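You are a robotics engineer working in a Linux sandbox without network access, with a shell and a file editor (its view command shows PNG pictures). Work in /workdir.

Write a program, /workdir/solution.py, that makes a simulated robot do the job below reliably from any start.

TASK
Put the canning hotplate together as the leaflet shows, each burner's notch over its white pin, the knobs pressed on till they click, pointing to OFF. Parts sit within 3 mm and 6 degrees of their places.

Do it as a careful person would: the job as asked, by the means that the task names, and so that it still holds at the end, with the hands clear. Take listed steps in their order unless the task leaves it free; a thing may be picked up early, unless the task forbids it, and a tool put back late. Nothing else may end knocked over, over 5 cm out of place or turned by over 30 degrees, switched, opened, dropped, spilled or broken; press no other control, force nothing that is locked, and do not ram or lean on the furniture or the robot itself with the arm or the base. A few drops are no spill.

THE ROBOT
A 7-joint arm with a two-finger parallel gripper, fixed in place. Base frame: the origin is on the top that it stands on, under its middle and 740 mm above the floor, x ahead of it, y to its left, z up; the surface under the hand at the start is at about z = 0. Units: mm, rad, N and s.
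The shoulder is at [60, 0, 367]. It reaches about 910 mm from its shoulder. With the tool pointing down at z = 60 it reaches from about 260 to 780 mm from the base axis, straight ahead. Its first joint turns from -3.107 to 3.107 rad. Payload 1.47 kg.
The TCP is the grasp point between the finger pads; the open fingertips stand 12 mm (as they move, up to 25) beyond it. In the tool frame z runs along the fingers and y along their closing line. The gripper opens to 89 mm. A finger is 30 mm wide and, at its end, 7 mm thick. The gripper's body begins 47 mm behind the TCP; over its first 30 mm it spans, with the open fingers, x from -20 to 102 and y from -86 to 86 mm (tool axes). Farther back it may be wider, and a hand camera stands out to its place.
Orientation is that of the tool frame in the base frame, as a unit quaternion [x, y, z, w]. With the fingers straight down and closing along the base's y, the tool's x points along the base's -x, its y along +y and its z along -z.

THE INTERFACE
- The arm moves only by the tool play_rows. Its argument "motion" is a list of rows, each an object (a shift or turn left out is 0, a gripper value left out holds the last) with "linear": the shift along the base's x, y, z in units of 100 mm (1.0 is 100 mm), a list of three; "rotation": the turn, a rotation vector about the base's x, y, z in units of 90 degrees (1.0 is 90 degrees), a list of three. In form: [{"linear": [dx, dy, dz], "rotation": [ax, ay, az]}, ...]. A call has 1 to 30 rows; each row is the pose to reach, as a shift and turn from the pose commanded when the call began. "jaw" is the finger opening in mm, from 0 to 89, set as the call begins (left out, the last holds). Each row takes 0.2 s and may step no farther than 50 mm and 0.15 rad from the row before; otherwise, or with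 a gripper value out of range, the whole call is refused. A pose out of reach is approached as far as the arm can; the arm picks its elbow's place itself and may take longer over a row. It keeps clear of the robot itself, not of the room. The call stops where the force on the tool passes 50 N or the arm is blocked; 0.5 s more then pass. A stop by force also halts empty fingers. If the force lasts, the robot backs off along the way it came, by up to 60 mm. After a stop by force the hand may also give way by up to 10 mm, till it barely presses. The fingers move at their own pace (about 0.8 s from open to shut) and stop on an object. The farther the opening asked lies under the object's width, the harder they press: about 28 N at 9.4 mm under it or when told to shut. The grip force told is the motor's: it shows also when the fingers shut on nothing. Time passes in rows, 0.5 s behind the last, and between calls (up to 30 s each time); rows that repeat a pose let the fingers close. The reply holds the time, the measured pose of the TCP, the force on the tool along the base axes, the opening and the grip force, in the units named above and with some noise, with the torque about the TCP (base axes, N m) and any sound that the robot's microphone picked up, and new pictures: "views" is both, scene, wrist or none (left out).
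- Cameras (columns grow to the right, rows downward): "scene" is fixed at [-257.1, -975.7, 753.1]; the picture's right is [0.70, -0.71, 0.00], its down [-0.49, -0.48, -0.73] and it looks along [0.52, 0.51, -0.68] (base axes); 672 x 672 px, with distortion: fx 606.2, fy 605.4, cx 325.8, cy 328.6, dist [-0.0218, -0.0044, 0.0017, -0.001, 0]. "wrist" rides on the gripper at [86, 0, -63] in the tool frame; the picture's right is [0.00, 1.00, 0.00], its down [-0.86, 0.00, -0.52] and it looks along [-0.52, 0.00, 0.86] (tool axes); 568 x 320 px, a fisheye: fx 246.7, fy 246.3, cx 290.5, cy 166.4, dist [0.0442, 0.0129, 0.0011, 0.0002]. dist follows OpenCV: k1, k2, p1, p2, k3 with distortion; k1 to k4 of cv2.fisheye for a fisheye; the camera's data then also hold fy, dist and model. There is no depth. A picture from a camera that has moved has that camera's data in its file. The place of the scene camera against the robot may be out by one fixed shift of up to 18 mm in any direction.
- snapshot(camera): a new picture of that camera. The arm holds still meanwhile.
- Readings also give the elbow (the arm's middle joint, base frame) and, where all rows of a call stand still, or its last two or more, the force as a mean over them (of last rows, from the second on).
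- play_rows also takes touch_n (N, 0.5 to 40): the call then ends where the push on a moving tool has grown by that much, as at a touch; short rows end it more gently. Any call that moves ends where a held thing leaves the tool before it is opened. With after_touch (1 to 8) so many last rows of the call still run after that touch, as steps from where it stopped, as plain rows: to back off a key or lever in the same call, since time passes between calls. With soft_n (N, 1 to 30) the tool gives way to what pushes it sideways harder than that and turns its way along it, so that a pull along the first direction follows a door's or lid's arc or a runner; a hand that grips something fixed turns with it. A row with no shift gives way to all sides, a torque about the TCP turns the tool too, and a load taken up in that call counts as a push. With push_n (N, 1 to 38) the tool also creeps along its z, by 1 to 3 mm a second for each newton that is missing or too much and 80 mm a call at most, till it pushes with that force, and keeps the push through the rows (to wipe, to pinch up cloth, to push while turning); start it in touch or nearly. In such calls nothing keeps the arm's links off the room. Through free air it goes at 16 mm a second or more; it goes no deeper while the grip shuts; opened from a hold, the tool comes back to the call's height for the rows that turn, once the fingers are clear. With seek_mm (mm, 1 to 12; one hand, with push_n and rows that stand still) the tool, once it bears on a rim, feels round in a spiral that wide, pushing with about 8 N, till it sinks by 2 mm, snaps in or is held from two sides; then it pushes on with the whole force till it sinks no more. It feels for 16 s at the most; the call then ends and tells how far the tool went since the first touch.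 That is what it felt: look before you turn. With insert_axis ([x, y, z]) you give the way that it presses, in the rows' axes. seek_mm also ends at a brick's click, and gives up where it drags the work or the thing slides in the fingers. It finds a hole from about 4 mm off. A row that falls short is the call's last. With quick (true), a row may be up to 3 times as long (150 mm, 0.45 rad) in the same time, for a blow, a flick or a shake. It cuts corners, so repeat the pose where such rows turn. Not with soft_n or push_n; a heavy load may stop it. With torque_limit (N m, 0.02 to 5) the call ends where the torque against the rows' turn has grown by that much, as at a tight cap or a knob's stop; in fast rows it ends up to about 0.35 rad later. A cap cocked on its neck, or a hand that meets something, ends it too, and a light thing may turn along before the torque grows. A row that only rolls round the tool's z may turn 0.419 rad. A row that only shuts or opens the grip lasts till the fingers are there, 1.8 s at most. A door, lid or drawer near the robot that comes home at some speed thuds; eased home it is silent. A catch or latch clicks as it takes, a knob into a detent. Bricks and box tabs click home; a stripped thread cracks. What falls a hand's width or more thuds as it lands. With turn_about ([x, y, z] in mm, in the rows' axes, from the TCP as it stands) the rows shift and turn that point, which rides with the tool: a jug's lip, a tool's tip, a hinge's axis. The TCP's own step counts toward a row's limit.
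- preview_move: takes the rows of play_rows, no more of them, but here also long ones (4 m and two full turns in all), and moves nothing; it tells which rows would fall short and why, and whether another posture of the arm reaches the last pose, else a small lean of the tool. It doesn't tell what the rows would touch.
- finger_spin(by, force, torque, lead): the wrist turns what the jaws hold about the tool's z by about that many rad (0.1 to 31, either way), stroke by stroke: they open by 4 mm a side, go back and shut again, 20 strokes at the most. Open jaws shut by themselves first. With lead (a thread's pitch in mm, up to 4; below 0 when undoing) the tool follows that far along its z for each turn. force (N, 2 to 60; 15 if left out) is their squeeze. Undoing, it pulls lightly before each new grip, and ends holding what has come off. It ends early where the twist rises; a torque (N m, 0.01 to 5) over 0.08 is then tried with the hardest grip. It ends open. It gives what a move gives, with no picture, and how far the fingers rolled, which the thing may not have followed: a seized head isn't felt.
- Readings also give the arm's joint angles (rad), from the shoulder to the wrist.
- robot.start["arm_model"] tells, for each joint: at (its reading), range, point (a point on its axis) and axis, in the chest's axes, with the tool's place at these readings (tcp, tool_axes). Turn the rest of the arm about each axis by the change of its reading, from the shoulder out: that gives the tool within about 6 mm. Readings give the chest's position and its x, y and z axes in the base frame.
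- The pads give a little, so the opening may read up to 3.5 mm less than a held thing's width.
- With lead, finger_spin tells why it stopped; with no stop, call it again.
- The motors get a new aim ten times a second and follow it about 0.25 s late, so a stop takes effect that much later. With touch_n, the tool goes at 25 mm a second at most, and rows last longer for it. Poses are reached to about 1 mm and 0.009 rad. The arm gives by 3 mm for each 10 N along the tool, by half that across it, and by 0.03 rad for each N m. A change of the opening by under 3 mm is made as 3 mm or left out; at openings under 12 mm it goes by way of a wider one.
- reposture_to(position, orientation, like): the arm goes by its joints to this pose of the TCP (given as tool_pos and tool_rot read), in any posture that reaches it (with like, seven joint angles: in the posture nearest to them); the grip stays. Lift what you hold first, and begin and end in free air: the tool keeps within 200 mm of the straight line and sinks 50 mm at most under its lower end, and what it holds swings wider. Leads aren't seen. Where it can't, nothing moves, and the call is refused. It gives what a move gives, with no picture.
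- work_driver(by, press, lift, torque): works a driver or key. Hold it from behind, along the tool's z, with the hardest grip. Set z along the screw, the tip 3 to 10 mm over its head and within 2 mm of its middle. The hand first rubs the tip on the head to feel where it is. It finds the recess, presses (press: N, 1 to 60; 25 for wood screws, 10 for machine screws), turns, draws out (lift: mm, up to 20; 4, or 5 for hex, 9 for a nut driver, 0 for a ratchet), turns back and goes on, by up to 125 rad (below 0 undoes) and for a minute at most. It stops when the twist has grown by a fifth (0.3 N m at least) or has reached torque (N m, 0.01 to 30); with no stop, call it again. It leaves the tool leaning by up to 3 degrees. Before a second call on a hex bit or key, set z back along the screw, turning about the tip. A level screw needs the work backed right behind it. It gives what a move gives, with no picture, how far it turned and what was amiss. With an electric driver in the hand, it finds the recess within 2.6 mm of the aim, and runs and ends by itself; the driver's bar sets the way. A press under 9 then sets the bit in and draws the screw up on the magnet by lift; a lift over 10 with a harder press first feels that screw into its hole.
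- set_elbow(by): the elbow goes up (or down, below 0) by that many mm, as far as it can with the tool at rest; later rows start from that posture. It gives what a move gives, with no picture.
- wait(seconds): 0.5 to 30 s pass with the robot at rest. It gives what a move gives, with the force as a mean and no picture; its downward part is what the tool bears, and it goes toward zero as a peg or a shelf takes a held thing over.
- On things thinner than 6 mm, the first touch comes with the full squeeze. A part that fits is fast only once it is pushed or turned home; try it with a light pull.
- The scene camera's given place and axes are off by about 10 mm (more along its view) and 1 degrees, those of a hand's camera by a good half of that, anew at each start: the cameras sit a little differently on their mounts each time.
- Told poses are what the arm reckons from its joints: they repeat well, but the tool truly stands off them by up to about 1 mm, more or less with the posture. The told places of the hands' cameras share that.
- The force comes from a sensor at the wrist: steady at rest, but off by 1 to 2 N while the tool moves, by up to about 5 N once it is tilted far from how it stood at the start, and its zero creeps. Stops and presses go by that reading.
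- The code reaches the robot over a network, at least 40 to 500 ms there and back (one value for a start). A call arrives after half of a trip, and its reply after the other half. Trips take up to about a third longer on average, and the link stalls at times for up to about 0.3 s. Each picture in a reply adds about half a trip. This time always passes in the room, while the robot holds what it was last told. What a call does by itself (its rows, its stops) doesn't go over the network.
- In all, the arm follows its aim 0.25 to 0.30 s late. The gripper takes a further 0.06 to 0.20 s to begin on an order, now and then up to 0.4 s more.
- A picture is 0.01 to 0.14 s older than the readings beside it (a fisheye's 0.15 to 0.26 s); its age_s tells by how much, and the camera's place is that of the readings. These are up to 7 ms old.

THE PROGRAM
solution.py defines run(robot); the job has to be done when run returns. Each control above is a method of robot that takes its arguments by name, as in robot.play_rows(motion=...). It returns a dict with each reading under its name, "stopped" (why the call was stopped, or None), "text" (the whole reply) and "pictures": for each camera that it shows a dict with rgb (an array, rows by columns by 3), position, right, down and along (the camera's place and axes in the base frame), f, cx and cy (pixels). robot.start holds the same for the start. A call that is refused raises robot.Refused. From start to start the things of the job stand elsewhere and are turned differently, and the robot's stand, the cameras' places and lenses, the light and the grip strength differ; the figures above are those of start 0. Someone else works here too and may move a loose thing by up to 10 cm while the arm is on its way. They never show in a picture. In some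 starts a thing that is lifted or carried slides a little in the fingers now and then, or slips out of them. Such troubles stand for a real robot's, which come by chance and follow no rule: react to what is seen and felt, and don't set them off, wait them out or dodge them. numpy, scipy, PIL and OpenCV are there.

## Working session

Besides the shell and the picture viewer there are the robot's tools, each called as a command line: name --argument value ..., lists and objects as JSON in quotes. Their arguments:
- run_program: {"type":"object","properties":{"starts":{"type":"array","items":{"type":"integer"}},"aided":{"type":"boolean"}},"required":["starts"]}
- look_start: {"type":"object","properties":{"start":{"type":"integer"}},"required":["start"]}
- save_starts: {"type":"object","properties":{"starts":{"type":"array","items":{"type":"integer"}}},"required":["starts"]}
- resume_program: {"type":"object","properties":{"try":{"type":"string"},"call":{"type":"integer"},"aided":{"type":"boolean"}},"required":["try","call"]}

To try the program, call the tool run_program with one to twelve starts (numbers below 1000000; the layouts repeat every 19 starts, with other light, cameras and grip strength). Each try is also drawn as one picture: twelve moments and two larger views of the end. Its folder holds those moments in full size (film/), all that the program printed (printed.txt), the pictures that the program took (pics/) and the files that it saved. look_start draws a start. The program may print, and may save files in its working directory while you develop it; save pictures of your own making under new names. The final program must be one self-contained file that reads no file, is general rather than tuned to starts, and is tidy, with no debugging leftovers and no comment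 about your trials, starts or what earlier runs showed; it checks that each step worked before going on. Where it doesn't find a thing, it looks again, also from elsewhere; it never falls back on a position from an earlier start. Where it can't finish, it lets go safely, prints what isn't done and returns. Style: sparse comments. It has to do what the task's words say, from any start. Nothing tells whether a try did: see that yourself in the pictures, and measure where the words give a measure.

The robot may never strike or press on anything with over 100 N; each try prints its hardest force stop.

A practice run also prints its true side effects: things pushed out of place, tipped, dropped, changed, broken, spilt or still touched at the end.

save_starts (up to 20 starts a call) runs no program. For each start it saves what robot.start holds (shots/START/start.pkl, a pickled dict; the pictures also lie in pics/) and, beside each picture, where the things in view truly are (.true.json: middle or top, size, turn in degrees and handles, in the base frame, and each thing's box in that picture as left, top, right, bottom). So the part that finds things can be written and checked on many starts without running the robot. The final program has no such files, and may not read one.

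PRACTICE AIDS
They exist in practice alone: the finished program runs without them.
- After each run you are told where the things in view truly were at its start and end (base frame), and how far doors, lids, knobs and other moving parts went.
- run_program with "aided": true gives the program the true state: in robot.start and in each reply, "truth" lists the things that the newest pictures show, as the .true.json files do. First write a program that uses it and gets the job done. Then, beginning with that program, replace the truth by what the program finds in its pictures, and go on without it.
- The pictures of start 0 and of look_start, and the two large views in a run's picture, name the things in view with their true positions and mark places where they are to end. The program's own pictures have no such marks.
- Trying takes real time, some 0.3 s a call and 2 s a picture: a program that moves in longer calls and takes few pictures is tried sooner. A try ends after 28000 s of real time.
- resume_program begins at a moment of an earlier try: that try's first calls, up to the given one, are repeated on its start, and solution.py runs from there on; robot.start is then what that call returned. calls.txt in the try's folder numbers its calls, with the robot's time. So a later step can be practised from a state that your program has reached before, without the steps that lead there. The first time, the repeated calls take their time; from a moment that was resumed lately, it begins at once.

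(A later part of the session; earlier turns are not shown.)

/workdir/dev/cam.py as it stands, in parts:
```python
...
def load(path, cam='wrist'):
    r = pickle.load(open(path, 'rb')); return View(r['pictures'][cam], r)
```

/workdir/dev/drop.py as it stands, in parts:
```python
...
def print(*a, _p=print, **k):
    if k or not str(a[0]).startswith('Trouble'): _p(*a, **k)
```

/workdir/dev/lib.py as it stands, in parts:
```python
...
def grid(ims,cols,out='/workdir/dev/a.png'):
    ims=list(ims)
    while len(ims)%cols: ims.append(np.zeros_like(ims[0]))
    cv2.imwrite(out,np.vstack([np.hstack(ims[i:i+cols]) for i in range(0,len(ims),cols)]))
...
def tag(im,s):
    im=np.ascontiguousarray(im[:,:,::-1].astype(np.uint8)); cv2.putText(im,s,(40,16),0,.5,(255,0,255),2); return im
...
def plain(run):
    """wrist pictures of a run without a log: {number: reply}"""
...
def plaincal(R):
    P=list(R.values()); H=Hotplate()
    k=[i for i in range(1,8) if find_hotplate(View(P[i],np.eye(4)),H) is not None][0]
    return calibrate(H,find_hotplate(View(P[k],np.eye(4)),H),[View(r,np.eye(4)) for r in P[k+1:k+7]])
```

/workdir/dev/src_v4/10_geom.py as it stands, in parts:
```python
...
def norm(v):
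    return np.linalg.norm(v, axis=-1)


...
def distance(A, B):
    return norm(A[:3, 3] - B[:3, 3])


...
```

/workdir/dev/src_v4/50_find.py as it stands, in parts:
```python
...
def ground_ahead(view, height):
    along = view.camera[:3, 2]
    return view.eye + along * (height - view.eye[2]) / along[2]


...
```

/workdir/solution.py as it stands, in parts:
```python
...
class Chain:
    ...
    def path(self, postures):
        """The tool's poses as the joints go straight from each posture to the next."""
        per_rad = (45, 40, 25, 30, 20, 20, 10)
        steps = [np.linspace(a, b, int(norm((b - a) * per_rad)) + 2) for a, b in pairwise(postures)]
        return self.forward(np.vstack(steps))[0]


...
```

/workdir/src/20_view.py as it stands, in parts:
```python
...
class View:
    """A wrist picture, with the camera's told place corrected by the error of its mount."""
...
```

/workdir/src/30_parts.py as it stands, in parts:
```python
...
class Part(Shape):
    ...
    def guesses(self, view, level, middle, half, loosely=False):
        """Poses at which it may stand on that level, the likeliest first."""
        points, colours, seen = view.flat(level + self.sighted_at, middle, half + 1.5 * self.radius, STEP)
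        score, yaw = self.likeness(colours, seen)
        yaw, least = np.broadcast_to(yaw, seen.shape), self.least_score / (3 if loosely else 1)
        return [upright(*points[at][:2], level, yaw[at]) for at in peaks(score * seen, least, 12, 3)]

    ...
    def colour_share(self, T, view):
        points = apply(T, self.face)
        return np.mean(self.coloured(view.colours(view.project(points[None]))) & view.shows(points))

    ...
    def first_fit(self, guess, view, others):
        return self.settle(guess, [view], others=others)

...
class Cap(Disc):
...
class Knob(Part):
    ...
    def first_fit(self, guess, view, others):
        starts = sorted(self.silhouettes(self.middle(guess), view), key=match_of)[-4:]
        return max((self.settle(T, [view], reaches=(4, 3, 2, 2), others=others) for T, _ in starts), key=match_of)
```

resume_program --try "041_start125" --call 208

```text
start 125: the program ran to its end; ended at 425 s after 0 calls; force stops 1, the hardest at 58 N; side effects: stove knob is still touched; picture: runs/043_start125/film.png
truly, at the start (base frame, mm): canning hotplate middle [270.0, -330.0, 40.0], turned -90.0 degrees; drip ring middle [187.0, 55.0, 16.0], turned -90.0 degrees; large burner head middle [274.0, -590.0, 19.0], turned -122.0 degrees; large burner cap middle [380.0, -80.0, 16.0], turned -90.0 degrees; pan support middle [425.0, 61.0, 28.0], turned 77.0 degrees; drip ring middle [152.0, -720.0, 16.0], turned 75.0 degrees; small burner head middle [311.0, -113.0, 19.0], turned 3.0 degrees; small burner cap middle [369.0, -585.0, 16.0], turned -87.0 degrees; pan support middle [420.0, -698.0, 28.0], turned 4.0 degrees; canning hotplate knob middle [256.0, -82.0, 21.0], turned 9.0 degrees; canning hotplate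 knob middle [169.0, -595.0, 21.0], turned -127.0 degrees; canning hotplate leaflet middle [535.0, -321.0, 133.0], turned -90.0 degrees
truly, at the end (base frame, mm): canning hotplate middle [270.0, -330.0, 40.0], turned -90.0 degrees; drip ring middle [290.0, -244.0, 66.0], turned -165.0 degrees; large burner cap middle [289.0, -245.0, 84.0], turned -136.0 degrees; pan support middle [290.0, -244.0, 82.0], turned 0.0 degrees; drip ring middle [290.0, -417.0, 66.0], turned 89.0 degrees; small burner head middle [290.0, -416.0, 71.0], turned -89.0 degrees; small burner cap middle [290.0, -416.0, 84.0], turned -87.0 degrees; pan support middle [290.0, -416.0, 82.0], turned 0.0 degrees; canning hotplate knob middle [179.0, -244.0, 73.0], turned -89.0 degrees; canning hotplate knob middle [179.0, -416.0, 73.0], turned -90.0 degrees; second burner board middle [268.0, -675.0, 4.0], turned -87.0 degrees; canning hotplate leaflet middle [535.0, -321.0, 133.0], turned -90.0 degrees; burner board middle [275.0, 5.0, 4.0], turned -90.0 degrees
stopped in row 10: it sank and bears again, or is held from two sides; the commanded pose is now the measured one
t: 424.7
tool_pos: [178.6, -415.7, 95.1]
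tool_rot: [1.0, 0.003, -0.004, -0.003]
ft_force: [0.9, -1.7, -1.5]
mean force: [-1.63, 2.24, 10.05]
wrist_torque: [0.04, 0.1, 0.01]
width: 12.1
grasp_force: 28.0
joint angles: [-1.274, 0.347, -0.016, 2.379, -0.005, 0.422, -1.29]
elbow: [103.0, -143.0, 624.9]
joints allow a turn about the tool's z of: [5.061, -2.443]
the tool went since the first touch: [0.1, 0.6, -10.4]
chest position: [-0.0, 0.2, 366.8]
chest axes: [[1.0, 0.0, 0.0], [0.0, 1.0, 0.0], [0.0, 0.0, 1.0]]
heard: snap
stops so far: 1, the hardest at 58 N
stopped in row 10: it sank and bears again, or is held from two sides; the commanded pose is now the measured one
```

```bash
cd /workdir; cp dev/final_v3.py solution.py; cmp solution.py runs/041_start125/solution.py && echo restored
```

```text
restored
```

save_starts --starts '[125]'

```text
shots/125: start.pkl, pics/000_scene.true.json, pics/000_wrist.true.json
```

```bash
cd /workdir; python3 - <<'EOF'
import glob,json,pickle,os
for n in (11,30,49,68,87,106,125):
    for f in glob.glob(f'shots/{n}/**/*.true.json',recursive=True):
        j=json.load(open(f)); j=j if isinstance(j,list) else j.get('things',j)
        print(f,[(t['name'],t.get('centre') or t.get('middle'),t.get('yaw')) for t in j if 'board' in t['name']])
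    for d in glob.glob(f'runs/*_start{n}'):
        if os.path.exists(d+'/log.pkl'):
            L=pickle.load(open(d+'/log.pkl','rb')); S=[(r['t'],t['centre'],t['yaw']) for r in L for t in r.get('truth',[]) if 'second burner board' in t['name']]
            if S: print(d,S[0],S[-1])
EOF
cmp solution.py dev/final_v3.py && echo final-in-place
```

```text
shots/11/pics/000_wrist.true.json [('second burner board', [268.0, -675.0, 4.0], -87.0)]
shots/11/pics/000_scene.true.json [('second burner board', [268.0, -675.0, 4.0], -87.0)]
runs/020_start30 (8.7, [268.0, -675.0, 4.0], -87.0) (671.0, [268.0, -675.0, 4.0], -87.0)
runs/033_start68 (6.9, [268.0, -675.0, 4.0], -87.0) (1710.1, [268.0, -675.0, 4.0], -87.0)
shots/125/pics/000_wrist.true.json []
shots/125/pics/000_scene.true.json []
final-in-place
```

```bash
cd /workdir/dev; cat > g23.py <<'EOF'
from lib import *
caps={'L':Cap('large',29),'S':Cap('small',23)}
for run,key in (('041_start129','L'),('041_start770011','L'),('040_start114','L'),('040_start122','L'),('041_start141','S')):
    R=plain(run); plate,mount,m=plaincal(R); c=caps[key]; last=None; out=[]
    for k in list(R)[8:]:
        v=View(R[k],mount); mid=ground_ahead(v,10)
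        if norm(v.eye-mid)>260: continue
        F=[c.first_fit(T,v,[]) for T in c.guesses(v,8,mid,130)]
        F=[f for f in F if f[1]>.85 and c.colour_share(f[0],v)>.5 and norm((f[0]-plate)[:2,3])>190 and (f[0][1,3]>plate[1,3])==(key=='L')]
        if F:
            T=max(F,key=match_of)[0]
            if last is None or distance(T,last)>8: out.append((k,T[:2,3].round().tolist()))
            last=T
    print(run,out)
EOF
python3 g23.py; python3 - <<'EOF'
import glob
for run in ('041_start129','041_start770011','040_start114','040_start122','041_start141'):
    print(run,[f.split('/')[-1][:3] for f in sorted(glob.glob(f'/workdir/runs/{run}/pics/*wrist.png'))][8:48])
EOF
```

```text
041_start129 [(92, [382.0, -64.0]), (133, [337.0, 7.0])]
041_start770011 [(97, [368.0, -36.0]), (128, [319.0, 14.0])]
040_start114 [(125, [379.0, -79.0]), (149, [372.0, -72.0])]
040_start122 [(129, [381.0, -80.0])]
041_start141 [(75, [379.0, -580.0])]
041_start129 ['024', '030', '033', '037', '047', '050', '055', '058', '062', '070', '076', '080', '084', '092', '097', '099', '103', '111', '116', '121', '125', '133', '135', '137', '140', '143', '151', '156', '159', '162', '170', '175', '179', '183', '193', '195', '200', '203', '206', '215']
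041_start770011 ['024', '028', '031', '035', '045', '050', '054', '058', '067', '072', '076', '080', '088', '093', '097', '101', '109', '114', '119', '126', '128', '130', '134', '143', '148', '150', '153', '156', '159', '167', '172', '176', '180', '190', '192', '197', '201', '205', '215', '217']
040_start114 ['023', '028', '031', '035', '045', '050', '054', '058', '067', '072', '076', '080', '088', '093', '095', '099', '108', '122', '125', '129', '140', '142', '146', '149', '153', '159', '165', '172', '177', '180', '183', '191', '196', '200', '204', '214', '216', '220', '225', '228']
040_start122 ['025', '029', '032', '036', '046', '051', '054', '058', '070', '074', '077', '079', '082', '086', '094', '099', '102', '106', '114', '127', '129', '133', '141', '145', '150', '156', '168', '171', '174', '176', '178', '181', '189', '194', '197', '200', '208', '212', '217', '220']
041_start141 ['024', '028', '031', '035', '045', '050', '053', '057', '066', '071', '075', '079', '087', '100', '102', '106', '114', '119', '124', '131', '140', '145', '148', '151', '164', '166', '168', '171', '173', '175', '178', '182', '186', '196', '198', '202', '207', '210', '219', '221']
```

```bash
cd /workdir/dev; cat > g24.py <<'EOF'
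from lib import *
ims=[]
for run,K in (('040_start114',(129,140,142,146,149,153)),('040_start122',(58,70,74,77,79,82)),('040_start122',(156,168,171,174,176,181)),('041_start141',(151,164,166,168,171,182))):
    for k in K: ims.append(cv2.resize(tag(cv2.imread(f'/workdir/runs/{run}/pics/{k:03d}_wrist.png')[:,100:480,::-1],f'{run[-3:]} {k}'),None,fx=.68,fy=.68,interpolation=cv2.INTER_AREA))
grid(ims,6)
EOF
python3 g24.py; cd /workdir; cmp solution.py runs/041_start770011/solution.py && python3 -m py_compile solution.py && echo ok
```

```text
ok
```

View /workdir/dev/a.png

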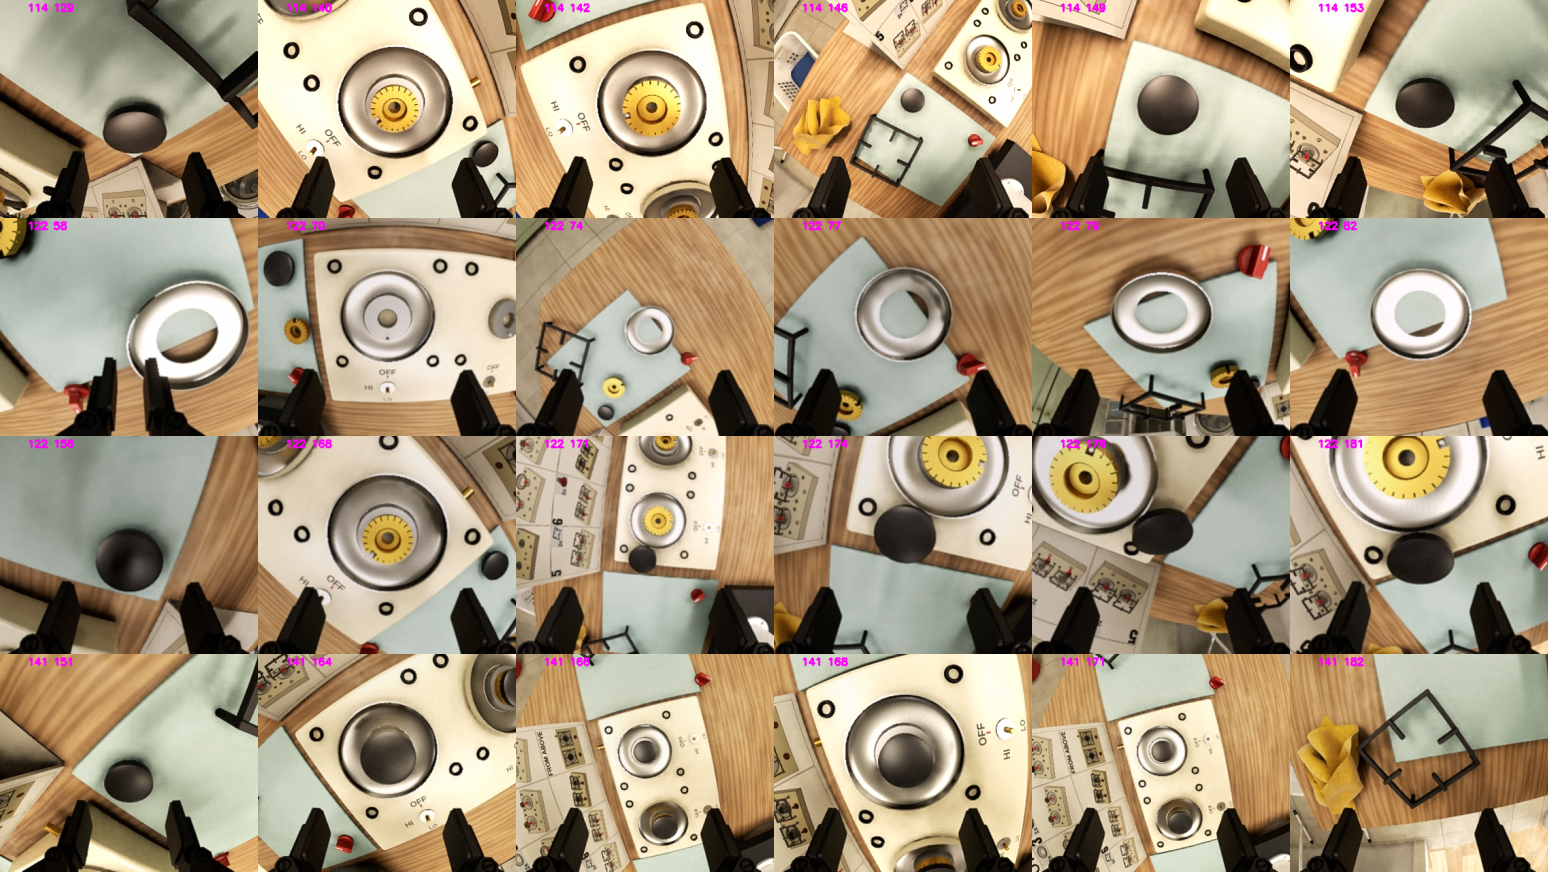

